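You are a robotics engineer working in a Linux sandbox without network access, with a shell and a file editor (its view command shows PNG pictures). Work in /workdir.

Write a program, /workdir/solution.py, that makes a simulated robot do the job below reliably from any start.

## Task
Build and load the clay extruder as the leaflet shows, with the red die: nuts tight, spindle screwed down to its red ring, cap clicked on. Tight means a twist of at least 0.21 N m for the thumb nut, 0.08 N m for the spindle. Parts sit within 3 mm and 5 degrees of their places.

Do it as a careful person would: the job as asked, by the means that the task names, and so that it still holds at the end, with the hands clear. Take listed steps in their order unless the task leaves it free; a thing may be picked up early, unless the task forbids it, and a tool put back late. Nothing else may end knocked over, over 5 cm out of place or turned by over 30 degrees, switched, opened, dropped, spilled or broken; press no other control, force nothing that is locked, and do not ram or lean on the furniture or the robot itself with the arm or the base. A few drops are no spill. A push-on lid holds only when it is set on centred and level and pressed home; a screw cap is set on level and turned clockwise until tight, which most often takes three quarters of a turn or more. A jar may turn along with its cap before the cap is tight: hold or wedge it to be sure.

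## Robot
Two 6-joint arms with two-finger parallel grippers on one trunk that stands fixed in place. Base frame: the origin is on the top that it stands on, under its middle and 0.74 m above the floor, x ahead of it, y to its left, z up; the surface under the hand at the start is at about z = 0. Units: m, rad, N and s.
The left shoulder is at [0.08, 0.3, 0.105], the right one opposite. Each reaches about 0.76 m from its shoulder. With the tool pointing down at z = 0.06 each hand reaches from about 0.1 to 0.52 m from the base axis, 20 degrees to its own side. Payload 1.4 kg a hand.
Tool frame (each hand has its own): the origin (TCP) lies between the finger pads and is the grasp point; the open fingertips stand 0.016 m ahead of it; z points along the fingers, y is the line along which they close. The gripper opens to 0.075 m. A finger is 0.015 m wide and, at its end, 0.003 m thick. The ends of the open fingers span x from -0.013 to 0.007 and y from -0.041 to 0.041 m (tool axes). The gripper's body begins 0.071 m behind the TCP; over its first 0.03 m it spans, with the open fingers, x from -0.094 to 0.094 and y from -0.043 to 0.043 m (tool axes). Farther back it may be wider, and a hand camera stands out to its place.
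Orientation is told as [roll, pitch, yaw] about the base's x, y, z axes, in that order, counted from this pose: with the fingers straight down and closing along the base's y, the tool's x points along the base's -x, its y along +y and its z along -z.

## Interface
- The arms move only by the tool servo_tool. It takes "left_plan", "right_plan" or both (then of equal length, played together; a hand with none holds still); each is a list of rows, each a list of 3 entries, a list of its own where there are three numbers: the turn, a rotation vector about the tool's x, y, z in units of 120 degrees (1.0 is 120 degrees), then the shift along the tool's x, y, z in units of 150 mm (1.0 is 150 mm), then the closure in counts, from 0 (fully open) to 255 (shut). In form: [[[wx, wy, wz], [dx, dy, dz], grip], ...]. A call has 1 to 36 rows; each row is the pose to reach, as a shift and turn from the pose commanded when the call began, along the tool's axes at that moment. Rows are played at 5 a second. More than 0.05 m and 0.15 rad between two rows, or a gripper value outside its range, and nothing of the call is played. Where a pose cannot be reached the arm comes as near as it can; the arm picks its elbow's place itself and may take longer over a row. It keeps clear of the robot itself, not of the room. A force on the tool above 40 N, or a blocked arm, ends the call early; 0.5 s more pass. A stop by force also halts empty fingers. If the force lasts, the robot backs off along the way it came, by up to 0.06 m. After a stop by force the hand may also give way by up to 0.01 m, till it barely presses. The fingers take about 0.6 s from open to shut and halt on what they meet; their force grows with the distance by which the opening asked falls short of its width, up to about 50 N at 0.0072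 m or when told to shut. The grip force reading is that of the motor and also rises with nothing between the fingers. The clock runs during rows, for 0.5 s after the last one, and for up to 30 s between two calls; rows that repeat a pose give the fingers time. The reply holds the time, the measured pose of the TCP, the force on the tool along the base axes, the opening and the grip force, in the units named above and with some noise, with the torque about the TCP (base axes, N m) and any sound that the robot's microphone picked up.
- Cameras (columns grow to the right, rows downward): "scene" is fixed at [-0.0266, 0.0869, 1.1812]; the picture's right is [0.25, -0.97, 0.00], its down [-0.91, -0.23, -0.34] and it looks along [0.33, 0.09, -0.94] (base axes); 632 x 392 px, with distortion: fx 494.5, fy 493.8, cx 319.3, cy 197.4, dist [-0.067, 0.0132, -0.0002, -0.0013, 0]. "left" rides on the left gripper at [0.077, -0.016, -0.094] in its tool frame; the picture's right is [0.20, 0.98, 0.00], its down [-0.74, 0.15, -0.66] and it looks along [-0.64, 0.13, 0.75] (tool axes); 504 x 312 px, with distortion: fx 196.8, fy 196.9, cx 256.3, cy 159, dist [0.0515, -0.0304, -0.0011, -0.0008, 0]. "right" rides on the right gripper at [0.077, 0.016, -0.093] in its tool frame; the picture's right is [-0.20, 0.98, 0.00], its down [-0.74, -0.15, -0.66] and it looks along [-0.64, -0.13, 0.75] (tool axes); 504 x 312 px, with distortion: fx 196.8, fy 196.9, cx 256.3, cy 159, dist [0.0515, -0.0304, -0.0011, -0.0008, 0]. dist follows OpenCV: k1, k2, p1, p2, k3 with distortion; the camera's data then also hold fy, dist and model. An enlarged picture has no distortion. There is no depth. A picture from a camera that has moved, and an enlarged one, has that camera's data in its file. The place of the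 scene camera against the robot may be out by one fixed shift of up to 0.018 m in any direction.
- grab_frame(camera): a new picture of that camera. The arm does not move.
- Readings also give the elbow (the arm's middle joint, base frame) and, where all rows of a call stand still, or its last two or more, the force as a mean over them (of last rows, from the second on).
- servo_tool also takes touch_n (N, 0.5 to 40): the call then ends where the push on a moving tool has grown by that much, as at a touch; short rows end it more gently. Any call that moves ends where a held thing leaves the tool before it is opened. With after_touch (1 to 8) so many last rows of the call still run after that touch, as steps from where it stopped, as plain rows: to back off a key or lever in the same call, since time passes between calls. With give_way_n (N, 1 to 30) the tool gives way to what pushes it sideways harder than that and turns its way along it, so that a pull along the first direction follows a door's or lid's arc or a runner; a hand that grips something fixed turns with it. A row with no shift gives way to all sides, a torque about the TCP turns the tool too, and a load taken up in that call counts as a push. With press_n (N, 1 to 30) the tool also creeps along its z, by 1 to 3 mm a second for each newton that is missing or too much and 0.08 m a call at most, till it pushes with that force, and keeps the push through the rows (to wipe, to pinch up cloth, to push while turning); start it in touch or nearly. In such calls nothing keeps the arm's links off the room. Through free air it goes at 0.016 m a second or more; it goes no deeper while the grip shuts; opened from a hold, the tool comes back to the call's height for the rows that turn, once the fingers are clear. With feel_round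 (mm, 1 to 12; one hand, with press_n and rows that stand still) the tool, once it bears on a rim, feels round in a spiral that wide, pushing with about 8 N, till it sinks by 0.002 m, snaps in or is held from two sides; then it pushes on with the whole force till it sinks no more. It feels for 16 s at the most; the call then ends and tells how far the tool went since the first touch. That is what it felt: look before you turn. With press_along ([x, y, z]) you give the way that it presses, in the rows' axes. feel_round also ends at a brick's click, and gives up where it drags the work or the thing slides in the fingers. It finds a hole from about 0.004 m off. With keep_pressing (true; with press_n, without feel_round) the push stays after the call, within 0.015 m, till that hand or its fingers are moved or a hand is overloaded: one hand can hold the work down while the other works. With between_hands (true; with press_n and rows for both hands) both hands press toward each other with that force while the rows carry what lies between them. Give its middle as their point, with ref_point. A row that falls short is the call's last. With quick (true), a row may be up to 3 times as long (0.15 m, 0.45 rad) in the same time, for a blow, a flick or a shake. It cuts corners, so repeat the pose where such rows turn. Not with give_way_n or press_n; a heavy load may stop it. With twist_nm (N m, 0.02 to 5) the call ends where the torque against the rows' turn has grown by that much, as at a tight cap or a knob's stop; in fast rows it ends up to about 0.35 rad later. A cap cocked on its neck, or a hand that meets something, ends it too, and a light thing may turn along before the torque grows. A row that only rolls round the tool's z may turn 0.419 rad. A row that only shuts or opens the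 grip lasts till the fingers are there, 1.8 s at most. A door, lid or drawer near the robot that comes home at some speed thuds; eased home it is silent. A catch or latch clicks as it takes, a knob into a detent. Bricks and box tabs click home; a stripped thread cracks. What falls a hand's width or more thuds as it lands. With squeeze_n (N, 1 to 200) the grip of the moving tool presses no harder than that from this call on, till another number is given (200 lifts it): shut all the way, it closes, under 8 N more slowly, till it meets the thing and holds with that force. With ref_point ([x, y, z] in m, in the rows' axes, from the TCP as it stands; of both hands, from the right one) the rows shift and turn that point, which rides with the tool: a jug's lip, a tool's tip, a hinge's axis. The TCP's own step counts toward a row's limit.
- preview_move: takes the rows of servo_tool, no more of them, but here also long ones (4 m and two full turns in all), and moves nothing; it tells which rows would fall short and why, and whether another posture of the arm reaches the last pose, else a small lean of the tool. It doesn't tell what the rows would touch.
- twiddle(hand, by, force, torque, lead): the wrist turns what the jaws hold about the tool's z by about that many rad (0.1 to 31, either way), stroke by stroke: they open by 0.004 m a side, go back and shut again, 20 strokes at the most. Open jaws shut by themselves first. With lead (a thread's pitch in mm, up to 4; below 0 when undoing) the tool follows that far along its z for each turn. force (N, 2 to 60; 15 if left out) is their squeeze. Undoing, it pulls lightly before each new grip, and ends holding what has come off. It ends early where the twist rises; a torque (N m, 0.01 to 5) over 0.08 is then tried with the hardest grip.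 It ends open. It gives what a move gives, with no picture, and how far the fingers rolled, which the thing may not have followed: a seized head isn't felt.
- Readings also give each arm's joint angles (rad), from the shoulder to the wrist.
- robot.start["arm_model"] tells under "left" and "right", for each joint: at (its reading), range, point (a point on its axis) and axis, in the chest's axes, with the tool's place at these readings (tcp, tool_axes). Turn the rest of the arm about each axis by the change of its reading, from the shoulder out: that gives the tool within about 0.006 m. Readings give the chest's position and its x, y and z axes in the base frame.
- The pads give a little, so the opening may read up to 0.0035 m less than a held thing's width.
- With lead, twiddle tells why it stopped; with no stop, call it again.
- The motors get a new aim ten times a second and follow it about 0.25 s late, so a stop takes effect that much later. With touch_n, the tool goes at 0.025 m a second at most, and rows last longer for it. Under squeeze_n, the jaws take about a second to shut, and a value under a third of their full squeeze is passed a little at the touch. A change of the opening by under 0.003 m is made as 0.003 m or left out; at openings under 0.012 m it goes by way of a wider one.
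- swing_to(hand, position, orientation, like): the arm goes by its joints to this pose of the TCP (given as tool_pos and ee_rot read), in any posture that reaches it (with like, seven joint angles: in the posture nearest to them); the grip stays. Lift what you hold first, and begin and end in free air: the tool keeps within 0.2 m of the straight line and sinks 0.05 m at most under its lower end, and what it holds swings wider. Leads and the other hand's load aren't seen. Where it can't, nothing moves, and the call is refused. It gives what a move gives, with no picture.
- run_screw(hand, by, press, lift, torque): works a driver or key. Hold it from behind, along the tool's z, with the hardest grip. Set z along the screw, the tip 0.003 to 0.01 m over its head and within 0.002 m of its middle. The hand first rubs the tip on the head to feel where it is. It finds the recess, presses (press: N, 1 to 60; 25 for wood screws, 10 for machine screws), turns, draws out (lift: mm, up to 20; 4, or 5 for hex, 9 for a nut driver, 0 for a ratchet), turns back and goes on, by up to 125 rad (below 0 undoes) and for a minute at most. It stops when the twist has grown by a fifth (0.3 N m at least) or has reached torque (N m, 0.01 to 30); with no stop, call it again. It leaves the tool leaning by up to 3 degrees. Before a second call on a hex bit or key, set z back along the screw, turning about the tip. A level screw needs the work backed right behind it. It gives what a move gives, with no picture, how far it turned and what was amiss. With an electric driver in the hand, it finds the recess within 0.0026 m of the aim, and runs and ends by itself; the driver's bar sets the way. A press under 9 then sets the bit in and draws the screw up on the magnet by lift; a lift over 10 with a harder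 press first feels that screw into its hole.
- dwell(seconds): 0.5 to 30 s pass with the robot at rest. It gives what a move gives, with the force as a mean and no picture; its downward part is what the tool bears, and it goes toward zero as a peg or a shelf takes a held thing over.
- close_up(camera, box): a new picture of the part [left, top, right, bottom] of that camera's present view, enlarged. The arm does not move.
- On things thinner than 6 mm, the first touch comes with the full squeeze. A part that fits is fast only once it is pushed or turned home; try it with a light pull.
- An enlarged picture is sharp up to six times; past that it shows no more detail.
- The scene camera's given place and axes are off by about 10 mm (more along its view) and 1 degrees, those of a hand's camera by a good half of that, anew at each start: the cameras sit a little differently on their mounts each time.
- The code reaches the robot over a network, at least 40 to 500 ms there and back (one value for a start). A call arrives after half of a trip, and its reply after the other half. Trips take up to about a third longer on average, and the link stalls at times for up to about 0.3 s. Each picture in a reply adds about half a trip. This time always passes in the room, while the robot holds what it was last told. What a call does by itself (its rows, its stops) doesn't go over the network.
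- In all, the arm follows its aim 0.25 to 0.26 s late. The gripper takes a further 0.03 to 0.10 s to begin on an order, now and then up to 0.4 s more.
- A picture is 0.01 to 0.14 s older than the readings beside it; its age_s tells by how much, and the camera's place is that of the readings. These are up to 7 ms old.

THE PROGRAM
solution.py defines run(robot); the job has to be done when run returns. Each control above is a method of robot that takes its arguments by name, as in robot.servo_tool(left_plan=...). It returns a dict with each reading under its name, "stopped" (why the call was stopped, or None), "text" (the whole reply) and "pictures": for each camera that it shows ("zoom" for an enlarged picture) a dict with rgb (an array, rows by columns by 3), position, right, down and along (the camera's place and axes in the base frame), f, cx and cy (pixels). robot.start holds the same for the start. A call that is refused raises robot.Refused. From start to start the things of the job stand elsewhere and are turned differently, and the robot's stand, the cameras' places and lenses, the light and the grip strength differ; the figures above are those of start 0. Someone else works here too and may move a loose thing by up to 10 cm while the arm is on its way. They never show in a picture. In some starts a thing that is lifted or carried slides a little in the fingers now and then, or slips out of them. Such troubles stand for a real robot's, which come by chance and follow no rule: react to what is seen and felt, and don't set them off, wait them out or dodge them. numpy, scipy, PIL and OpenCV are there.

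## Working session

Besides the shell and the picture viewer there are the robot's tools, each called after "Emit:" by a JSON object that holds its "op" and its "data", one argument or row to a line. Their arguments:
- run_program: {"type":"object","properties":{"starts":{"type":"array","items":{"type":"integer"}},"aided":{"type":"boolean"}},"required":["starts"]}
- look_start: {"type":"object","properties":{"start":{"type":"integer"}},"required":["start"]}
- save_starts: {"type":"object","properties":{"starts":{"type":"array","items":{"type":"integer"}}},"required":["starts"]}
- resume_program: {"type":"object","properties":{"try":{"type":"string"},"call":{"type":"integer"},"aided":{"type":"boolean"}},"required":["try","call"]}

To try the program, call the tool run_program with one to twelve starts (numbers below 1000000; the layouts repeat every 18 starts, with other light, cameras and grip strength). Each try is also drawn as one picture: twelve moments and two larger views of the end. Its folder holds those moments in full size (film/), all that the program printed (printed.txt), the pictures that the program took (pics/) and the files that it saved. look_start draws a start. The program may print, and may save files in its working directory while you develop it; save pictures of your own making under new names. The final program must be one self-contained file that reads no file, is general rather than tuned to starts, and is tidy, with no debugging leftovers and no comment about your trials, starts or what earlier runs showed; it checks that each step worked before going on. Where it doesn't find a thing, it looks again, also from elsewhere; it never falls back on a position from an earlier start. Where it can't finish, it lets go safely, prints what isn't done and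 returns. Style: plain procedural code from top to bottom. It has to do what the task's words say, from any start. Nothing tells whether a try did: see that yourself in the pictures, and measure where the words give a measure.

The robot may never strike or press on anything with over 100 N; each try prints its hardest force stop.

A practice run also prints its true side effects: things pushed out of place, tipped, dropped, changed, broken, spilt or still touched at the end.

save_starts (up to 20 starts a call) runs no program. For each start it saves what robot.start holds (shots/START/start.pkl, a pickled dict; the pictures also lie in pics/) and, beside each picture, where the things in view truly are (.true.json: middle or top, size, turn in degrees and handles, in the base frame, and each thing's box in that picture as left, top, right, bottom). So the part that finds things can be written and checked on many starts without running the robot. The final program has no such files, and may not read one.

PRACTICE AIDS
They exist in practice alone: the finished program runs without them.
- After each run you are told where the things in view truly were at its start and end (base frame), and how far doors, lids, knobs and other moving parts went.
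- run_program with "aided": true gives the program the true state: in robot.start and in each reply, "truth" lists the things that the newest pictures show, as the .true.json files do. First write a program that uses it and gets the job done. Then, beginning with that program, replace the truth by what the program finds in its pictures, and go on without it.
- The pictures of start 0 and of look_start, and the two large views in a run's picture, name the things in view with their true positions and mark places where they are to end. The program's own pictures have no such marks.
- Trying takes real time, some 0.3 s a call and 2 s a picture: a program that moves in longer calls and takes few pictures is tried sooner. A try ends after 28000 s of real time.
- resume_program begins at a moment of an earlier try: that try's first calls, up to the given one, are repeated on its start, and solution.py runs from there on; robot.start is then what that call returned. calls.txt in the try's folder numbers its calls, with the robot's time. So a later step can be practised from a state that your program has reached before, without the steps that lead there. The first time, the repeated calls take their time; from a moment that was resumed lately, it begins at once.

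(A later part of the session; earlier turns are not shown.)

```bash
cd /workdir && cat src/9_grasp.py src/A_handle.py src/B_job.py
```

```text
# ---------------------------------------------------------------- choosing how to hold a part

# width between the fingers, height of the contact and of the fingertips (mm); squeeze (N); leans that suit the seat (degrees)
GRIPS = dict(die=(45, 12.8, 9.3, 45, (-14, -12, -10)), barrel=(57, 80, 75, 45, range(4, 33, 4)),
             slug=(42, 24, 18, 4, range(0, 37, 4)), piston=(22, 27, 21, 30, range(0, 37, 4)),
             crosshead=(32, 7, 1.5, 45, range(-28, 29, 4)), nut=(30, 11, 4, 40, range(27, 40, 4)),
             spindle=(28, 65, 54, 45, range(44, 61, 4)),
             handle=(28, 9, 2.5, 40, range(24, 41, 4)), cap=(22, 10, 4, 40, range(24, 41, 4)))
ALL_ROUND, BOTH_WAYS = np.radians(np.arange(-180, 180, 15)), np.array([0, np.pi])
# The directions in which the fingers may close on a part, on the table and at its seat, where they are not free.
TABLE_YAWS = dict(die=BOTH_WAYS, crosshead=BOTH_WAYS, handle=BOTH_WAYS, spindle=BOTH_WAYS)
SEAT_YAWS = dict(die=BOTH_WAYS, barrel=BOTH_WAYS, crosshead=BOTH_WAYS)
# How far above its seat a part is still free, and how far above it the straight way down begins.
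FREE = dict(die=(.007, .11), barrel=(.009, .03), slug=(.019, .034), piston=(.022, .034), crosshead=(.009, .012),
            nut=(.004, .014), spindle=(.005, .015), handle=(.032, .04), cap=(.014, .022))
ROOM = .012


def grip_pose(kind, yaw, lean):
    """The tool's pose on a part, in the part's frame, for one yaw or an array of them."""
    _, contact, tip = np.array(GRIPS[kind][:3]) / 1000
    ahead = .006 if kind in LYING else .016 - (contact - tip - .006 * abs(np.sin(lean))) / np.cos(lean)
    return shift(z=contact) @ spin(2, yaw) @ spin(1, -lean) @ DOWNWARD @ shift(z=-ahead)


def open_gap(kind):
    """The gap for going down over a part; at the die the fingertips are to land on the flange."""
    return GRIPS[kind][0] / 1000 + (.007 if kind == 'die' else .016)


def hover_back(kind):
    """How far back along its axis the tool stands to look at a part before it takes it."""
    return .026 + (height_of(kind) - GRIPS[kind][2] / 1000 if kind not in LYING else .026)


def ease(arm, paths, gap, obstacles):
    """For paths of tool poses, how much room they leave in the worst place, up to ROOM; joint limits count too."""
    joints = joints_for(arm, paths)
    score = np.minimum(leeway(arm, joints).min(1) * .1 - .003, ROOM)
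    reached = score > 0
    if reached.any():
        room = clearance(arm, joints[reached].reshape(-1, 6), tool_balls(arm, gap), obstacles, floor=-.008)
        score[reached] = np.minimum(score[reached], room.reshape(reached.sum(), -1).min(1))
    return score


def pick_ease(arm, kind, tools, obstacles):
    """The ease of taking a part with the tool at each of these poses."""
    paths = np.stack([tools @ shift(z=-hover_back(kind)), tools @ shift(z=-hover_back(kind) / 2), tools, shift(z=.02) @ tools], 1)
    return ease(arm, paths, open_gap(kind), obstacles) - .001 * abs(np.nan_to_num(joints_for(arm, tools)[:, 4:])).sum(1)


def best_pick(arm, thing, lean):
    """The easiest yaw at which to take a thing with this lean, after its ease."""
    yaws = TABLE_YAWS.get(thing['kind'], ALL_ROUND)
    score = pick_ease(arm, thing['kind'], thing['pose'] @ grip_pose(thing['kind'], yaws, lean), bodies(arm['things'], thing))
    return score.max(), yaws[score.argmax()]


def best_seat(arm, thing, seat, lean):
    """The easiest yaw at which to bring a thing to its seat with this lean, after its ease."""
    kind, obstacles = thing['kind'], bodies(arm['things'], thing)
    yaws = SEAT_YAWS.get(kind, ALL_ROUND)
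    tools = seat @ grip_pose(kind, yaws, lean)
    paths = np.stack([shift(z=FREE[kind][0]) @ tools, shift(z=.004) @ tools], 1)
    score = ease(arm, paths, GRIPS[kind][0] / 1000 - .006, obstacles) - .002 * abs(np.nan_to_num(joints_for(arm, tools)[:, 4:])).sum(1)
    return score.max(), yaws[score.argmax()]


def choose_grip(arm, thing, seat):
    """The lean and yaw for taking a thing, and the yaw at its seat, that suit both places best. None if none does."""
    choices, leans = [], np.radians(GRIPS[thing['kind']][4])
    seats = [best_seat(arm, thing, seat, lean) for lean in leans]
    for lean, (giving, seat_yaw) in zip(leans, seats):
        taking, yaw = best_pick(arm, thing, lean)
        if taking > .002 and giving >= min(0, max(seats)[0]):
            choices.append((min(taking, giving) + .3 * max(taking, giving) - .004 * abs(lean), lean, yaw, seat_yaw))
    return max(choices)[1:] if choices else None


def free_spots(arm, kind, but=None):
    """Poses on bare table, clear of the other things, at which a part may be laid down."""
    reach = norm(arm['bare'][:, :2] - arm['foot'][:2, 3], axis=1)
    spots, lying = arm['bare'][(reach > .15) & (reach < .46)], LYING.get(kind, np.eye(4))
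    room = np.min([distance_to(solids, pose, spots + [0, 0, .003]) for solids, pose in bodies(arm['things'], but)], 0)
    room -= norm(apply(lying, corners(SHAPES[kind]))[:, :2], axis=1).max()
    spots = spots[room > min(.03, np.sort(room)[-10:].min() - 1e-6)]
    return np.array([shift(*spot) @ spin(2, yaw) @ lying for spot in arm['dice'].permutation(spots)[:40] for yaw in ALL_ROUND[::2]])


def choose_detour(arm, thing, seat):
    """The lean and yaw for taking a thing, and a pose to lay it down at from which it can go to its seat."""
    kind, obstacles = thing['kind'], bodies(arm['things'], thing)
    leans = np.radians(np.arange(-36, 37, 6))
    leans = np.r_[np.radians(82) + leans, -np.radians(82) - leans] if kind in LYING else leans
    picks = sorted(((*best_pick(arm, thing, lean), lean) for lean in leans), reverse=True)
    seats = sorted(((best_seat(arm, thing, seat, lean)[0], lean) for lean in np.radians(GRIPS[kind][4])), reverse=True)
    spots = free_spots(arm, kind, thing)
    retaking = np.max([np.minimum(giving + .004, pick_ease(arm, kind, spots @ grip_pose(kind, yaw, lean), obstacles))
                       for giving, lean in seats[:6:2] for yaw in BOTH_WAYS], 0)
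    choices = []
    for taking, yaw, lean in picks[:4]:
        score = np.minimum(retaking, pick_ease(arm, kind, spots @ grip_pose(kind, yaw, lean), obstacles))
        choices.append((min(taking, score.max()) + .3 * max(taking, score.max()), taking, lean, yaw, score.argmax()))
    score, taking, lean, yaw, spot = max(choices)
    if taking < -.001:
        raise Setback(f'the {kind} lies where the fingers cannot take it')
    return lean, yaw, spots[spot]
# ---------------------------------------------------------------- taking a part from the table

def loose(arm, kind=None):
    return [thing for thing in arm['things'] if not thing.get('seated') and thing['kind'] not in ('stand', 'leaflet')
            and kind in (None, thing['kind'])]


def forget(arm, thing):
    arm['things'] = [other for other in arm['things'] if other is not thing]


def overlook(arm, point):
    """Points the hand camera at a place on the table from well above everything, and checks what lies round it."""
    tools = np.array([shift(*point[:2], .03) @ spin(2, yaw) @ spin(1, -lean) @ DOWNWARD @ shift(z=-back) for yaw in ALL_ROUND
                      for lean in np.radians(np.arange(-24, 55, 6)) for back in (.12, .16, .2)])
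    joints = joints_for(arm, tools)
    room = clearance(arm, joints, tool_balls(arm, .075), bodies(arm['things']), floor=.07)
    cost = np.nan_to_num(abs(joints[:, 4:]).sum(1)) + 5 * norm(tools[:, :3, 3] - point, axis=1)
    best = np.argmax(np.minimum(room, .035) + np.minimum(leeway(arm, joints), .1) * .2 - .005 * cost)
    if room[best] < .01:
        return
    travel(arm, joints[best])
    set_gap(arm, .075)
    for thing in loose(arm):
        if norm(middle_of(thing) - point) < .16:
            check(arm, thing, .012)
    scan(arm, arm['hand'])


def check(arm, thing, doubt, give=0.):
    """Measures a loose thing anew, and forgets it if it is plainly not there. Returns whether it was seen."""
    pose, quality = measure(arm, arm['hand'], thing['kind'], thing['pose'], doubt, thing)
    if quality > SEEN:
        thing['pose'] = on_table(arm, arm['hand'], thing['kind'], pose, give)
    elif quality <= SEEN:
        forget(arm, thing)
    return quality > SEEN


def search(arm, kind):
    """A loose part of this kind: from the list, else by the scene camera, else by the hand camera."""
    if not loose(arm, kind):
        scan(arm, arm['hand'])
    for swing in (1.9, 0):
        if not loose(arm, kind):
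            travel(arm, parked(arm, swing))
            scan(arm, 'scene')
    for reach, angles in ((.4, (0, .6, -.6, 1.2, -1.2)), (.2, (-1, 0, 1)), (.58, (.9, .45, 0, -.45, -.9))):
        for angle in angles:
            if not loose(arm, kind):
                overlook(arm, arm['foot'][:3, 3] * [1, 1, 0] + reach * np.array([np.cos(angle), np.sin(angle), 0]))
    if not loose(arm, kind):
        raise Setback(f'the {kind} is not to be found')
    return loose(arm, kind)[0]


def is_holding(arm, kind):
    return -.006 < reading(arm, 'finger_gap') - GRIPS[kind][0] / 1000 < .003


def measure_held(arm):
    """Measures how the part sits between the fingers."""
    held, tool = arm['held'], tool_now(arm)
    if not is_holding(arm, held['kind']):
        raise Setback(f'the {held["kind"]} is no longer between the fingers')
    shape, guess = SHAPES[held['kind']], tool @ held['pose']
    view = look(arm, arm['hand'], apply(guess, corners(shape)), .008)
    axes = np.kron(np.eye(2), tool[:3, :3])
    spread = axes @ np.diag(np.square([.003, .001, .003, .015, .08, .015])) @ axes.T
    others, pivot = in_view(arm, arm['hand']), apply(guess, [0, 0, GRIPS[held['kind']][1] / 1000])
    found = fit(view, shape, guess, spread, others, search=.006, pivot=pivot)
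    found = fit(view, shape, found['pose'], spread, others, pivot=pivot)
    if found['score'] > .45:
        held['pose'] = inverse(tool) @ found['pose']
    return found


def grasp(arm, thing, lean, yaw):
    """Goes over a thing, looks again and takes it. Returns False if it is not where it was."""
    kind, grip = thing['kind'], grip_pose(thing['kind'], yaw, lean)
    expected = thing['pose']
    travel(arm, joints_for(arm, expected @ grip @ shift(z=-hover_back(kind))))
    set_gap(arm, open_gap(kind))
    if not check(arm, thing, .008, .004) or norm((thing['pose'] - expected)[:3, 3]) > .008:
        return False
    if kind not in TABLE_YAWS:
        thing['pose'] = shift(*thing['pose'][:3, 3]) @ spin(2, heading(expected))
    elif abs(wrapped(heading(thing['pose']) - heading(expected))) > .2:
        return False
    goal = thing['pose'] @ grip
    glide(arm, goal @ shift(z=-hover_back(kind) + .02))
    settle(arm, goal @ shift(z=-hover_back(kind) + .02), .002)
    glide(arm, goal)
    settle(arm, goal, .001)
    set_gap(arm, 0, squeeze_n=GRIPS[kind][3])
    if not is_holding(arm, kind):
        let_go(arm, open_gap(kind), hover_back(kind))
        return False
    forget(arm, thing)
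    arm['held'] = dict(kind=kind, pose=inverse(tool_now(arm)) @ goal @ inverse(grip_pose(kind, 0, lean)))
    glide(arm, shift(z=.025) @ tool_now(arm))
    measure_held(arm)
    return True


def let_go(arm, gap, back):
    """Opens the fingers and draws them back along the tool's axis."""
    arm['held'] = None
    set_gap(arm, gap)
    glide(arm, tool_now(arm) @ shift(z=-back))


def lay_down(arm, goal):
    """Lays the held part on the table, with the tool at this pose."""
    kind = arm['held']['kind']
    goal = shift(z=-apply(goal @ arm['held']['pose'], corners(SHAPES[kind]))[:, 2].min()) @ goal
    travel(arm, joints_for(arm, shift(z=.025) @ goal))
    glide(arm, shift(z=.004) @ goal)
    glide(arm, shift(z=-.001) @ goal)
    pose = tool_now(arm) @ arm['held']['pose']
    if kind in LYING:
        pose = shift(*apply(pose, [0, 0, .0505])[:2]) @ spin(2, np.arctan2(pose[1, 2], pose[0, 2])) @ LYING[kind]
    let_go(arm, open_gap(kind), hover_back(kind))
    arm['things'].insert(0, dict(kind=kind, pose=pose))
    check(arm, arm['things'][0], .008)


def take(arm, kind, seat):
    """Takes a part of this kind so that it can go to the seat. Returns the yaw that it is to have there."""
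    for _ in range(8):
        overlook(arm, middle_of(search(arm, kind)))
        if not loose(arm, kind):
            continue
        thing = loose(arm, kind)[0]
        choice = choose_grip(arm, thing, seat)
        if choice:
            if grasp(arm, thing, *choice[:2]):
                return choice[2]
        else:
            lean, yaw, spot = choose_detour(arm, thing, seat)
            if grasp(arm, thing, lean, yaw):
                lay_down(arm, spot @ grip_pose(kind, yaw, lean))
    raise Setback(f'the {kind} could not be taken')


# ---------------------------------------------------------------- setting a part in its place

NUDGES = [(0, 0)] + [(r * np.cos(a), r * np.sin(a)) for r, count in ((.0012, 5), (.0024, 8))
                     for a in np.arange(count) * 2 * np.pi * (count // 2 + (count + 1) % 2) / count]


def seen_shift(arm, guide, point):
    """By how much the hand camera sees a seated thing away from its listed place, at this point."""
    shape = SHAPES[guide['kind']]
    view = look(arm, arm['hand'], [point], .085 if guide['kind'] in ('stand', 'crosshead') else .045)
    others = in_view(arm, arm['hand'], guide)
    if arm['held']:
        others.append((SHAPES[arm['held']['kind']], tool_now(arm) @ arm['held']['pose']))
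    found = fit(view, shape, guide['pose'], [.002, .002, .001, .003, .003, .005], others, search=.004, pivot=point)
    return (found['change'][:3] if found['score'] > .5 else np.zeros(3)), found


def bring(arm, seat, guide):
    """Carries the held part over its seat and measures both. Returns the tool's pose for the part to be seated."""
    kind = arm['held']['kind']
    travel(arm, joints_for(arm, leaned(arm, shift(z=FREE[kind][1]) @ seat @ inverse(arm['held']['pose']))))
    measure_held(arm)
    plumb(arm, seat @ inverse(arm['held']['pose']), FREE[kind][1], FREE[kind][0] + .004)
    measure_held(arm)
    return shift(*seen_shift(arm, guide, seat[:3, 3])[0]) @ seat @ inverse(arm['held']['pose'])


def lower(arm, goal, free):
    """Lowers the held part from where it is free to the goal; where it catches, it is lifted and tried beside."""
    for x, y in NUDGES:
        above = shift(x, y, free) @ goal
        glide(arm, above)
        settle(arm, above)
        for height in np.linspace(free, -.002, int(free / .009) + 2)[1:]:
            glide(arm, shift(x, y, height) @ goal, .004)
            if tool_now(arm)[2, 3] > goal[2, 3] + max(height + .0035, .002):
                glide(arm, shift(x, y, height - .002) @ goal)
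                if tool_now(arm)[2, 3] > goal[2, 3] + max(height + .0035, .002):
                    break
        else:
            return
    raise Setback(f'the {arm["held"]["kind"]} does not go in')


def leave(arm):
    """Lets go of the held part where it is and lifts the fingers clear of it."""
    kind, arm['held'] = arm['held']['kind'], None
    clear = height_of(kind) - GRIPS[kind][2] / 1000 + .008
    set_gap(arm, reading(arm, 'finger_gap') + .006)
    rise(arm, clear)
    if FREE[kind][1] > clear + .03:
        set_gap(arm, .03)
        rise(arm, FREE[kind][1] - clear)


def inspect(arm, kind, seat):
    """Measures a part that should be at this seat. Returns its pose and the share of its outline that fits."""
    shape, others = SHAPES[kind], in_view(arm, arm['hand'])
    view = look(arm, arm['hand'], apply(seat, corners(shape)), .02)
    spread = [.001, .001, .006, .05, .05, .03 if kind in SYMMETRY else .001]
    fits = [fit(view, shape, shift(z=z) @ seat, spread, others) for z in (0, .006, .012, -.006)]
    return max(fits, key=lambda found: found['score'])
# ---------------------------------------------------------------- the job

def get_ready(robot):
    """Swings both arms out of the scene camera's way, finds the things and returns the arm nearest to the stand."""
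    arms = [new_arm(robot, hand) for hand in ('left', 'right')]
    survey = dict(arms[0])
    for arm in arms:
        rise(arm, .18)
    for swing in (1.9, 1.2, 0):
        for arm in arms:
            follow(arm, divide(motors(arm), parked(arm, swing)))
        scan(survey, 'scene')
        if not set(missing(survey)) - {'bag', 'block', 'green die', 'yellow die'}:
            break
    stands = [thing for thing in survey['things'] if thing['kind'] == 'stand']
    if not stands:
        raise Setback('the stand is not to be seen')
    arms.sort(key=lambda arm: norm(arm['foot'][:2, 3] - stands[0]['pose'][:2, 3]))
    follow(arms[1], divide(motors(arms[1]), parked(arms[1])))
    arms[0].update(things=survey['things'], bare=survey['bare'], stand=stands[0])
    return arms[0]
```

```bash
cd /workdir && cat src/4_arm.py src/6_find.py src/7_route.py
```

```text
# ---------------------------------------------------------------- the arm's kinematics and errors

LOW = np.array([-2.5, -1.536, .035, -1.536, -1.536, -2.059])
HIGH = np.array([2.5, 2.059, 3.054, 1.536, 1.536, 2.059])
UPPER_ARM, FOREARM, WRIST, HAND = .264, (.245, 0, .06), .074, (-.044, 0, -.1663)
DOWNWARD = np.diag([-1., 1, -1, 1])
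LEFT_CAMERA = dict(position=(.077, -.016, -.093), right=(.2032, .9791, .0009), down=(-.7384, .1539, -.6566),
                   along=(-.643, .1328, .7542))
# What the readings do not show, as (typical value, spread); the calibration estimates it.
ERRORS = dict(offset=([0] * 6, [.002] + [.04] * 5), mount=([0] * 6, [.008, .008, .012] + [.008] * 3),
              base=([0, 0, -.003, 0, -.015, 0], [1e-5, 1e-5, .004, .005, .006, 1e-5]),
              sag=([.001, .002, .007, .014], [.001, .001, .003, .006]), slack=([.003] * 4, [.002] * 4),
              play=([0] * 6, [.002, 1e-5, 1e-5, 1e-5, .001, .001]), stand=([0] * 3, [.05, .05, .1]))


def links(joints):
    """Frames of the upper arm, the forearm, the wrist and the tool, from the arm's foot."""
    q = np.moveaxis(np.asarray(joints), -1, 0)
    upper = spin(2, q[0]) @ shift(.02) @ spin(1, q[1])
    fore = upper @ shift(z=UPPER_ARM) @ spin(1, q[2] - np.pi / 2)
    wrist = fore @ shift(*FOREARM) @ spin(1, q[3] - np.pi / 2)
    return upper, fore, wrist, wrist @ shift(z=-WRIST) @ spin(0, q[4]) @ spin(2, q[5]) @ shift(*HAND) @ DOWNWARD


def base_of(arm):
    return arm['foot'] @ frame(*np.split(arm['errors']['base'], 2))


def tool_at(arm, joints):
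    return base_of(arm) @ links(joints)[3]


def solve_links(tool):
    """Joint angles for one tool pose from the arm's foot, or an array of them; NaN where the arm is too short."""
    hand = tool @ DOWNWARD @ inverse(shift(*HAND))
    x, y, z = np.moveaxis(hand[..., :3, 3], -1, 0)
    yaw = np.arctan2(y, x)
    local = spin(2, -yaw) @ hand
    pitch = np.arctan2(local[..., 0, 2], local[..., 2, 2])
    out, up = np.hypot(x, y) - .02 + WRIST * np.sin(pitch), z + WRIST * np.cos(pitch)
    fore = norm(FOREARM)
    cosine = (out ** 2 + up ** 2 - UPPER_ARM ** 2 - fore ** 2) / (2 * UPPER_ARM * fore)
    bend = np.arccos(np.where(abs(cosine) < 1, cosine, np.nan))
    shoulder = np.arctan2(out, up) - np.arctan2(fore * np.sin(bend), UPPER_ARM + fore * cosine)
    elbow = bend + np.arctan2(FOREARM[2], FOREARM[0])
    return np.stack([yaw, shoulder, elbow, wrapped(pitch + np.pi - shoulder - elbow),
                     -np.arcsin(np.clip(local[..., 1, 2], -1, 1)), np.arctan2(local[..., 1, 0], local[..., 1, 1])], -1)


def joints_for(arm, tool):
    return solve_links(inverse(base_of(arm)) @ tool)


def jacobian(joints):
    """Shift and turn of the TCP, in base axes, for each radian of each joint."""
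    tools = links(joints + np.eye(7, 6, -1) * 1e-6)[3]
    return np.c_[tools[1:, :3, 3] - tools[0, :3, 3], rotvec(tools[1:] @ inverse(tools[0]))].T / 1e-6


def burden(joints):
    """The torques of the arm's own weight on its joints."""
    upper, fore, wrist, tool = links(joints)
    outward = spin(2, np.asarray(joints)[..., 0])[..., :3, 0]
    mass = (tool @ [-.04, 0, -.11, 1])[..., :3]
    shoulder, elbow, pitch, hand = [(point * outward).sum(-1) for point in (upper[..., :3, 3], fore[..., :3, 3], wrist[..., :3, 3], mass)]
    sideways = (np.cross(mass - (wrist @ [0, 0, -WRIST, 1])[..., :3], [0, 0, -1]) * wrist[..., :3, 0]).sum(-1)
    return 9.8 * np.stack([0 * hand, 1.2 * elbow + .9 * (pitch + hand) - 3 * shoulder, .9 * (pitch + hand - 2 * elbow),
                           .9 * (hand - pitch), .7 * sideways, 0 * hand], -1)


def bending(arm, joints):
    """How far the true joints lie from the motors: fixed offsets, and sag and slack under the arm's weight."""
    torque = burden(joints)
    return arm['errors']['offset'] + torque * np.pad(arm['errors']['sag'], 1) + np.tanh(torque / .05) * np.pad(arm['errors']['slack'], 1)


def true_joints(arm, motor_angles, way):
    return motor_angles + bending(arm, motor_angles) + arm['errors']['play'] * way


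def motors_for(arm, joints):
    return joints - bending(arm, joints - arm['errors']['offset'])


def leeway(arm, joints):
    """Distance to the nearest joint limit, negative where the joints cannot be reached."""
    angles = joints - arm['errors']['offset']
    return np.nan_to_num(np.minimum(angles - LOW, HIGH - angles).min(-1), nan=-1.)


def mount_of(arm):
    mount = axes_of(LEFT_CAMERA)
    if arm['hand'] == 'right':
        mount = np.diag([1, -1, 1, 1]) @ mount @ np.diag([-1, 1, 1, 1])
    return mount @ frame(*np.split(arm['errors']['mount'], 2))


def reading(arm, name):
    return np.array(arm['reply'][arm['hand'] + '_' + name])


def motors(arm):
    """The motors' angles; they follow from the tool's reading more finely than they are read themselves."""
    q, side = reading(arm, 'joint angles'), np.sign(arm['foot'][1, 3])
    coarse = np.array([-side * q[0], q[1], q[3], q[4], side * (q[5] - np.pi / 2), side * q[6]])
    tool = frame(reading(arm, 'tool_pos'), Rotation.from_euler('xyz', reading(arm, 'ee_rot')).as_rotvec()) @ DOWNWARD
    fine = solve_links(inverse(arm['foot']) @ tool)
    return fine if abs(fine - coarse).max() < .006 else coarse


def joints_now(arm):
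    return true_joints(arm, motors(arm), arm['way'])


def tool_now(arm):
    return tool_at(arm, joints_now(arm))
# ---------------------------------------------------------------- finding things on the table

COUNTS = {'stand': 1, 'die': 1, 'green die': 1, 'yellow die': 1, 'cap': 1, 'nut': 2, 'crosshead': 1, 'handle': 1,
          'block': 1, 'bag': 1, 'barrel': 1, 'piston': 1, 'slug': 2, 'spindle': 1}
SEEN = .22  # the least quality of a measurement that counts
CELL = .0025
GRID = np.stack(np.meshgrid(np.arange(.02, .8, CELL), np.arange(-1, 1, CELL), indexing='ij'), -1)


def camera_pose(arm, camera):
    return arm['scene'] if camera == 'scene' else tool_now(arm) @ mount_of(arm)


def look(arm, camera, points=None, margin=0.):
    """An enlarged view of these points and a margin in metres round them, or the whole view. None if out of sight."""
    lens, pose = arm['lenses'][camera], camera_pose(arm, camera)
    size = np.array(np.shape(lens['rgb'])[1::-1])
    middle, half = size / 2, size / 2
    if points is not None:
        local = apply(inverse(pose), points)
        if local[:, 2].min() < .01:
            return None
        flat = np.clip(local[:, :2] / local[:, 2:], -1.4, 1.4)
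        radial = np.polyval([*lens.get('dist', [0, 0])[1::-1], 1], (flat ** 2).sum(1, keepdims=True))
        flat = flat * radial * lens['f'] + [lens['cx'], lens['cy']]
        middle = (flat.min(0) + flat.max(0)) / 2
        if (middle < 0).any() or (middle > size).any():
            return None
        half = size / 2 * np.clip(((np.ptp(flat, axis=0) + 2 * margin * lens['f'] / local[:, 2].mean()) / size).max(), 1 / 6, 1)
        middle = np.clip(middle, half, size - half)
    box = np.r_[middle - half, middle + half].round().astype(int).tolist()
    return make_view(arm['robot'].close_up(camera=camera, box=box)['pictures']['zoom'], pose)


def likelihood(tints, colour):
    """How much these tints, counted from the table's, speak for a colour, 0 to 1."""
    table = np.exp(-.5 * ((tints / [.05, .06, .12]) ** 2).sum(-1))
    if colour == 'table':
        return table / (table + .1)
    expected = TINTS[colour] - TINTS['table']
    chroma, lightness = .04 + .17 * norm(expected[:2]), .15 if colour in ('steel', 'mirror', 'brass') else .075
    own = np.exp(-.5 * (((tints - expected) / [chroma, chroma, lightness]) ** 2).sum(-1))
    return own / (own + table + .1)


def plan_view(view, height):
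    """The view's tints laid on the grid at this height, counted from the table's; far off where nothing is seen."""
    flat = pixels(view, np.dstack([GRID, np.full(GRID.shape[:2], height)]))
    seen = ((flat > 0) & (flat < view['size'] - 1)).all(-1)
    tints = sample(view['tint'], np.clip(flat, -1, 9999))
    table = seen & (abs(GRID - [.35, 0]) < [.25, .6]).all(-1)
    return np.where(seen[..., None], tints - np.median(tints[table], 0) if table.any() else 9, 9)


def footprint(kind, pose):
    """The colours that a thing shows from above, cell by cell, and the height at which it shows most."""
    reach = int(norm(apply(pose, corners(SHAPES[kind]))[:, :2], axis=1).max() / CELL) + 6
    cells = np.stack(np.meshgrid(*[np.arange(-reach, reach + 1)] * 2, indexing='ij'), -1)
    above = dict(pose=shift(z=10) @ spin(0, np.pi), f=10 / CELL, centre=np.zeros(2))
    depth, colour = first_hit(above, cells.reshape(-1, 2) * [1, -1], [(SHAPES[kind], pose)])
    return colour.reshape(cells.shape[:2]), 10 - np.median(depth[np.isfinite(depth)])


def candidates(view, kind, count, taken):
    """The likeliest poses of a kind of thing, by its colours and its shape from above, with bare table round it."""
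    lying = LYING.get(kind, np.eye(4))
    colours, height = footprint(kind, lying)
    tints = plan_view(view, height)
    body = (colours != 'table').astype(np.uint8)
    masks = {name: colours == name for name in set(colours.ravel()) if (colours == name).sum() > 8}
    masks['table'] = cv2.dilate(body, np.ones((11, 11))) - cv2.dilate(body, np.ones((5, 5)))
    chances = {name: np.float32(likelihood(tints, name)) for name in masks}
    yaws, scores = np.arange(0, SYMMETRY.get(kind, .1), np.radians(10)), []
    for yaw in yaws:
        turn = cv2.getRotationMatrix2D((len(body) // 2,) * 2, np.degrees(yaw), 1)
        sums = {name: cv2.filter2D(chances[name], -1, cv2.warpAffine(np.float32(mask), turn, body.shape),
                                   borderType=cv2.BORDER_CONSTANT) for name, mask in masks.items()}
        scores.append(sums.pop('table') / masks['table'].sum() * sum(sums.values()) / body.sum())
    best, found = np.max(scores, 0) * ~taken, []
    while len(found) < count and best.max() > .12:
        cell = np.unravel_index(best.argmax(), best.shape)
        found.append(shift(*GRID[cell]) @ spin(2, yaws[np.argmax([score[cell] for score in scores])]) @ lying)
        best[norm(GRID - GRID[cell], axis=-1) < .025] = 0
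    return found


def agreement(view, solids, pose, others=()):
    """How well a body's colours at this pose match the view, 0 to 1; NaN if it is mostly hidden."""
    flat = pixels(view, apply(pose, corners(solids)))
    room = .3 * np.ptp(flat, axis=0).max()
    low, high = np.maximum(flat.min(0) - room, 0), np.minimum(flat.max(0) + room, view['size'] - 1)
    spots = np.stack(np.meshgrid(*np.linspace(low, high, 40).T), -1).reshape(-1, 2)
    (depth, colour), (hiding, _) = first_hit(view, spots, [(solids, pose)]), first_hit(view, spots, others)
    own, table = (colour != 'table') & (depth < hiding), np.isinf(depth) & np.isinf(hiding)
    inside = ((flat > 0) & (flat < view['size'])).all(1).mean()
    if (depth < hiding).sum() * inside < .45 * np.isfinite(depth).sum() or min(own.sum(), table.sum()) < 10:
        return np.nan
    tints = sample(view['tint'], spots[None])[0]
    strange = norm((tints - TINTS['table']) * [1, 1, .3], axis=1)
    tints = tints - np.median(tints[table & (strange <= np.median(strange[table]))], 0)
    return sum(likelihood(tints[own & (colour == name)], name).sum() for name in set(colour[own])) / own.sum()


def bodies(things, but=None):
    return [(SHAPES[thing['kind']], thing['pose']) for thing in things if thing is not but]


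def in_view(arm, camera, but=None):
    """The bodies that may hide a thing from this camera or stand behind it."""
    known = bodies([thing for thing in arm['things'] if thing['kind'] not in ('leaflet', 'bag')], but)
    if camera == 'scene':
        return known
    return known + [(hand_shape(reading(arm, 'finger_gap')), tool_now(arm))]


def slot_along_y(view, pose):
    """The die's pose, turned so that its y axis runs along the slot: the darkest line across the boss."""
    poses = pose @ spin(2, np.radians(np.arange(-90, 90, 1.)))
    line = [(x, y, .016) for x in (-.0015, 0, .0015) for y in np.linspace(-.012, .012, 25)]
    lightness = sample(view['smooth'], np.array([pixels(view, apply(turned, line)) for turned in poses])).mean((1, 2))
    return poses[gaussian_filter1d(lightness, 4, mode='wrap').argmin()]


def measure(arm, camera, kind, guess, doubt, but=None):
    """Fits a thing that stands on the table within doubt of the guess. Returns its pose and the quality (0 to 1, or NaN)."""
    shape, others = SHAPES[kind], in_view(arm, camera, but)
    view = look(arm, camera, apply(guess, corners(shape)), doubt + .008)
    if view is None:
        return guess, np.nan
    height = .015 if camera == 'scene' else .002
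    spread = [doubt + .002, doubt + .002, height, .01, .01, .15 if kind in SYMMETRY else 1e-3]
    found = fit(view, shape, guess, spread, others, search=doubt)
    found = fit(view, shape, found['pose'], spread, others, search=.003)
    pose = slot_along_y(view, found['pose']) if kind == 'die' else found['pose']
    return pose, found['score'] * agreement(view, shape, pose, others) * min(1, found['count'] / 25)


def on_table(arm, camera, kind, pose, give=0.):
    """The pose moved along the line of sight until the thing rests on the table, whose height may be out by the give."""
    lying, eye = LYING.get(kind, np.eye(4)), camera_pose(arm, camera)[:3, 3]
    foot = pose @ inverse(lying)
    place = eye + (foot[:3, 3] - eye) * (eye[2] - np.clip(foot[2, 3], -give, give)) / (eye[2] - foot[2, 3])
    return shift(*place) @ spin(2, heading(foot)) @ lying


def covered(things):
    """The cells of the grid that these things cover."""
    taken = np.zeros(GRID.shape[:2], np.uint8)
    for solids, pose in bodies(things):
        cells = (apply(pose, corners(solids))[:, :2] - GRID[0, 0]) / CELL
        cv2.fillConvexPoly(taken, cv2.convexHull(np.int32(cells[:, ::-1])), 1)
    return taken > 0


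def out_of_reach(arm):
    """The cells of the grid that are too far from the shoulder on the stand's side to matter."""
    sides = [np.sign(thing['pose'][1, 3]) for thing in arm['things'] if thing['kind'] == 'stand'] or [-1, 1]
    return np.min([norm(GRID - [.06, .3 * side], axis=-1) for side in sides], 0) > .66


def find_leaflet(view):
    """The leaflet leans back from the nearest long side of the largest white patch."""
    white = np.uint8((likelihood(plan_view(view, 0), 'white') > .4) & (GRID[..., 0] > .3))
    patches = cv2.findContours(cv2.dilate(white, np.ones((3, 3))), cv2.RETR_EXTERNAL, cv2.CHAIN_APPROX_SIMPLE)[0]
    if not patches:
        return []
    loop = cv2.approxPolyDP(cv2.convexHull(max(patches, key=cv2.contourArea)), 4, True)[:, 0]
    loop = GRID[loop[:, 1], loop[:, 0]]
    sides = [(a, b) for a, b in zip(loop, np.roll(loop, 1, 0)) if .2 < norm(a - b) < .5]
    if not sides:
        return []
    a, b = min(sides, key=lambda side: side[0][0] + side[1][0])
    yaw = wrapped(np.arctan2(*(b - a)[::-1]) + np.pi / 2, np.pi)
    return [dict(kind='leaflet', pose=shift(*(a + b) / 2) @ spin(2, yaw) @ spin(1, np.radians(35)))]


def bare_table(view):
    """Points of the table that this view shows with nothing near them."""
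    bare = cv2.blur(np.float32(likelihood(plan_view(view, 0), 'table') > .5), (28, 28))[::8, ::8] > .93
    return np.c_[GRID[::8, ::8][bare], np.zeros(bare.sum())]


def missing(arm):
    kinds = [thing['kind'] for thing in arm['things']]
    return {kind: count - kinds.count(kind) for kind, count in COUNTS.items() if kinds.count(kind) < count}


def scan(arm, camera):
    """Adds to the list of things those that are missing from it and that this camera shows now."""
    view = look(arm, camera)
    if camera == 'scene':
        arm['bare'] = np.vstack([arm['bare'], bare_table(view)])
        if not any(thing['kind'] == 'leaflet' for thing in arm['things']):
            arm['things'] += find_leaflet(view)
    for kind, count in missing(arm).items():
        found = []
        for guess in candidates(view, kind, count + 3, covered(arm['things']) | out_of_reach(arm)):
            pose, quality = measure(arm, camera, kind, guess, .03 if kind in ('stand', 'bag') else .01)
            found.append((np.nan_to_num(quality), dict(kind=kind, pose=on_table(arm, camera, kind, pose))))
            if sum(quality > .45 for quality, _ in found) >= count:
                break
        for quality, thing in sorted(found, key=lambda item: -item[0]):
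            cell = np.clip(((thing['pose'][:2, 3] - GRID[0, 0]) / CELL).astype(int), 0, np.array(GRID.shape[:2]) - 1)
            if quality > SEEN and kind in missing(arm) and not covered(arm['things'])[tuple(cell)]:
                arm['things'].append(thing)
# ---------------------------------------------------------------- keeping clear of things

MAST = [rod('black', 48, 0, 40), rod('black', 28, 0, 900)]
FOOT = [rod('black', 48, -105, 45), slab('black', 38, 102, -105, -85)]
HAND_BALLS = np.array([(x, y, -91, 20) for x in (-74, -54, -34, -14) for y in (-23, 0, 23)]
                      + [(-44, 0, -125, 35), (-44, 0, -150, 35), (20, 0, -112, 11), (42, 0, -112, 11), (62, 0, -108, 11)]) / 1000


def finger_balls(gap):
    balls = []
    for z in (14.5, 8, 0, -11, -24, -37, -50, -62):
        low, high, thick = [np.interp(-z, *np.array(FINGER).T[[0, i]] * [[-1], [1]]) for i in (1, 2, 3)]
        for x in np.linspace(low + thick / 2, high - thick / 2, 4):
            balls += [(x, side * (500 * gap + thick / 2), z, thick / 2) for side in (-1, 1)]
    return np.array(balls) / 1000


def filling(solids, pose):
    """Balls (x, y, z, radius) that roughly fill a body."""
    balls = []
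    for part in solids:
        radius = np.clip(part['half'].min(), .005, .012)
        axes = [np.linspace(-1, 1, int(2 * half / radius / 1.5) + 1) * max(half - radius, 0) for half in part['half']]
        centres = np.stack(np.meshgrid(*axes), -1).reshape(-1, 3)
        if part['radius']:
            centres[:, :2] /= np.maximum(norm(centres[:, :2], axis=1) / max(part['radius'] - radius, 1e-4), 1)[:, None]
        if part['half'][2] > .001:
            balls += [(*centre, radius) for centre in apply(pose, centres + part['middle'])]
    return np.array(balls)


def tool_balls(arm, gap, held=None):
    """The hand, with the thing that it holds, as balls in the tool's frame."""
    balls = [finger_balls(gap), HAND_BALLS, [(.083, -.017 * np.sign(arm['foot'][1, 3]), -.102, .02)]]
    return np.vstack(balls + ([filling(SHAPES[held['kind']], held['pose'])] if held else []))


def distance_to(solids, pose, points):
    """Distance of points from a body, negative inside."""
    local, nearest = apply(inverse(pose), points), np.inf
    for part in solids:
        if part['half'][2] > .001:
            x, y, z = np.moveaxis(abs(local - part['middle']) - part['half'] + np.array([1, 1, 0]) * part['radius'], -1, 0)
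            flat = np.hypot(np.maximum(x, 0), np.maximum(y, 0)) + np.minimum(np.maximum(x, y), 0) - part['radius']
            nearest = np.minimum(nearest, np.hypot(np.maximum(flat, 0), np.maximum(z, 0)) + np.minimum(np.maximum(flat, z), 0))
    return nearest


def clearance(arm, joints, balls, obstacles, floor=0.):
    """For rows of joint angles, the room between the arm and the obstacles, the table at that floor, and the robot itself."""
    joints = np.atleast_2d(joints)
    reached = leeway(arm, joints) > .02
    room = np.full(len(joints), -1.)
    if not reached.any():
        return room
    upper, fore, wrist, tool = [base_of(arm) @ link for link in links(joints[reached])]

    def placed(link, local):
        return np.array(local)[:, :3] @ link[:, :3, :3].transpose(0, 2, 1) + link[:, None, :3, 3]

    hand = np.concatenate([placed(tool, balls), placed(wrist, [(0, 0, 0), (0, 0, -WRIST), (.05, 0, -WRIST)])], 1)
    points = np.concatenate([hand, placed(fore, [(x, 0, .06) for x in (.04, .09, .14, .19)])], 1)
    radii = np.r_[balls[:, 3], [.045] * 3, [.035] * 4]
    nearest = points[..., 2] - floor
    for solids, pose in obstacles:
        near = norm(points - pose[:3, 3], axis=-1) < norm(corners(solids), axis=1).max() + .12
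        nearest[near] = np.minimum(nearest[near], distance_to(solids, pose, points[near]))
    itself = np.minimum(distance_to(MAST, np.eye(4), points), distance_to(FOOT, arm['foot'], points))
    folded = norm(hand[:, :, None] - placed(upper, [(0, 0, z) for z in (.06, .12, .18)])[:, None], axis=-1).min(-1) - .038
    itself = np.min([(itself - radii).min(1), (folded - radii[:-4]).min(1), norm(fore[:, :2, 3], axis=1) - .12], 0)
    room[reached] = np.minimum((nearest - radii).min(1), 2.5 * itself)  # the robot's own place is known better
    return room


def route(arm, goal, balls, obstacles, margin):
    """Joint waypoints to the goal that keep the margin, except near ends that lie closer. None if there is no way."""
    nodes = np.array([np.clip(joints_now(arm), LOW + arm['errors']['offset'] + .025, HIGH + arm['errors']['offset'] - .025), goal])
    ends = clearance(arm, nodes, balls, obstacles) - .003
    tips = tool_at(arm, nodes)[:, :3, 3]

    def passable(a, b):
        rows = np.array(divide(a, b, .012, .06))
        away = norm(tool_at(arm, rows)[:, None, :3, 3] - tips, axis=-1)
        return (clearance(arm, rows, balls, obstacles) > np.minimum(margin, (ends + .2 * away).min(1))).all()

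    lengths = np.zeros((2, 2))
    for spread in (0, .25, .4, .6):
        fresh = nodes[0] + arm['dice'].choice([0, .25, .5, .75, 1], (300, 1)) * (goal - nodes[0]) + arm['dice'].normal(0, spread, (300, 6))
        nodes = np.vstack([nodes, fresh[clearance(arm, fresh, balls, obstacles, floor=.06) > margin + .005][:50]]) if spread else nodes
        old, lengths = lengths, norm((nodes[:, None] - nodes) * [2, 2, 2, 1, 1, .5], axis=-1) + .2
        lengths[:len(old), :len(old)][np.isinf(old)] = np.inf
        free = set()
        for _ in range(60):
            before = dijkstra(lengths, indices=1, return_predecessors=True)[1]
            path = [0]
            while path[-1] > -1 and path[-1] != 1:
                path.append(before[path[-1]])
            if path[-1] != 1:
                break
            for a, b in zip(path, path[1:]):
                if (a, b) not in free and not passable(nodes[a], nodes[b]):
                    lengths[a, b] = lengths[b, a] = np.inf
                    break
                free.add((a, b))
            else:
                return list(nodes[path[1:]])
    return None


def travel(arm, goal, margin=.03):
    """Moves through free air to these joint angles."""
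    balls = tool_balls(arm, reading(arm, 'finger_gap'), arm['held'])
    for share in (1, .5):
        path = route(arm, goal, balls, bodies(arm['things']), margin * share)
        if path:
            aims = [motors(arm)] + list(motors_for(arm, np.array(path)))
            stopped = follow(arm, [row for a, b in zip(aims, aims[1:]) for row in divide(a, b)])
            if stopped:
                raise Setback(f'the arm was stopped on its way ({stopped})')
            return
    raise Setback('there is no clear way for the arm')


def leaned(arm, tool, point=(0, 0, 0)):
    """The tool's pose, leaned forward about one of its points no more than the wrist needs."""
    pivot = apply(tool, point)
    options = shift(*pivot) @ spin(1, -np.arange(0, 1.2, .01)) @ shift(*-pivot) @ tool
    return options[np.argmax(leeway(arm, joints_for(arm, options)) > .03)]


def plumb(arm, tool, start, end):
    """Moves the hand straight up or down, from one height above this pose to another."""
    heights = np.linspace(start, end, int(abs(end - start) / .012) + 2)[1:]
    return follow(arm, aims_for(arm, [leaned(arm, shift(z=z) @ tool) for z in heights]))


def rise(arm, height):
    return plumb(arm, tool_now(arm), 0, height)


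def parked(arm, swing=1.9):
    return np.array([swing * np.sign(arm['foot'][1, 3]), -.45, 1.45, 1.3, 0, 0])
```

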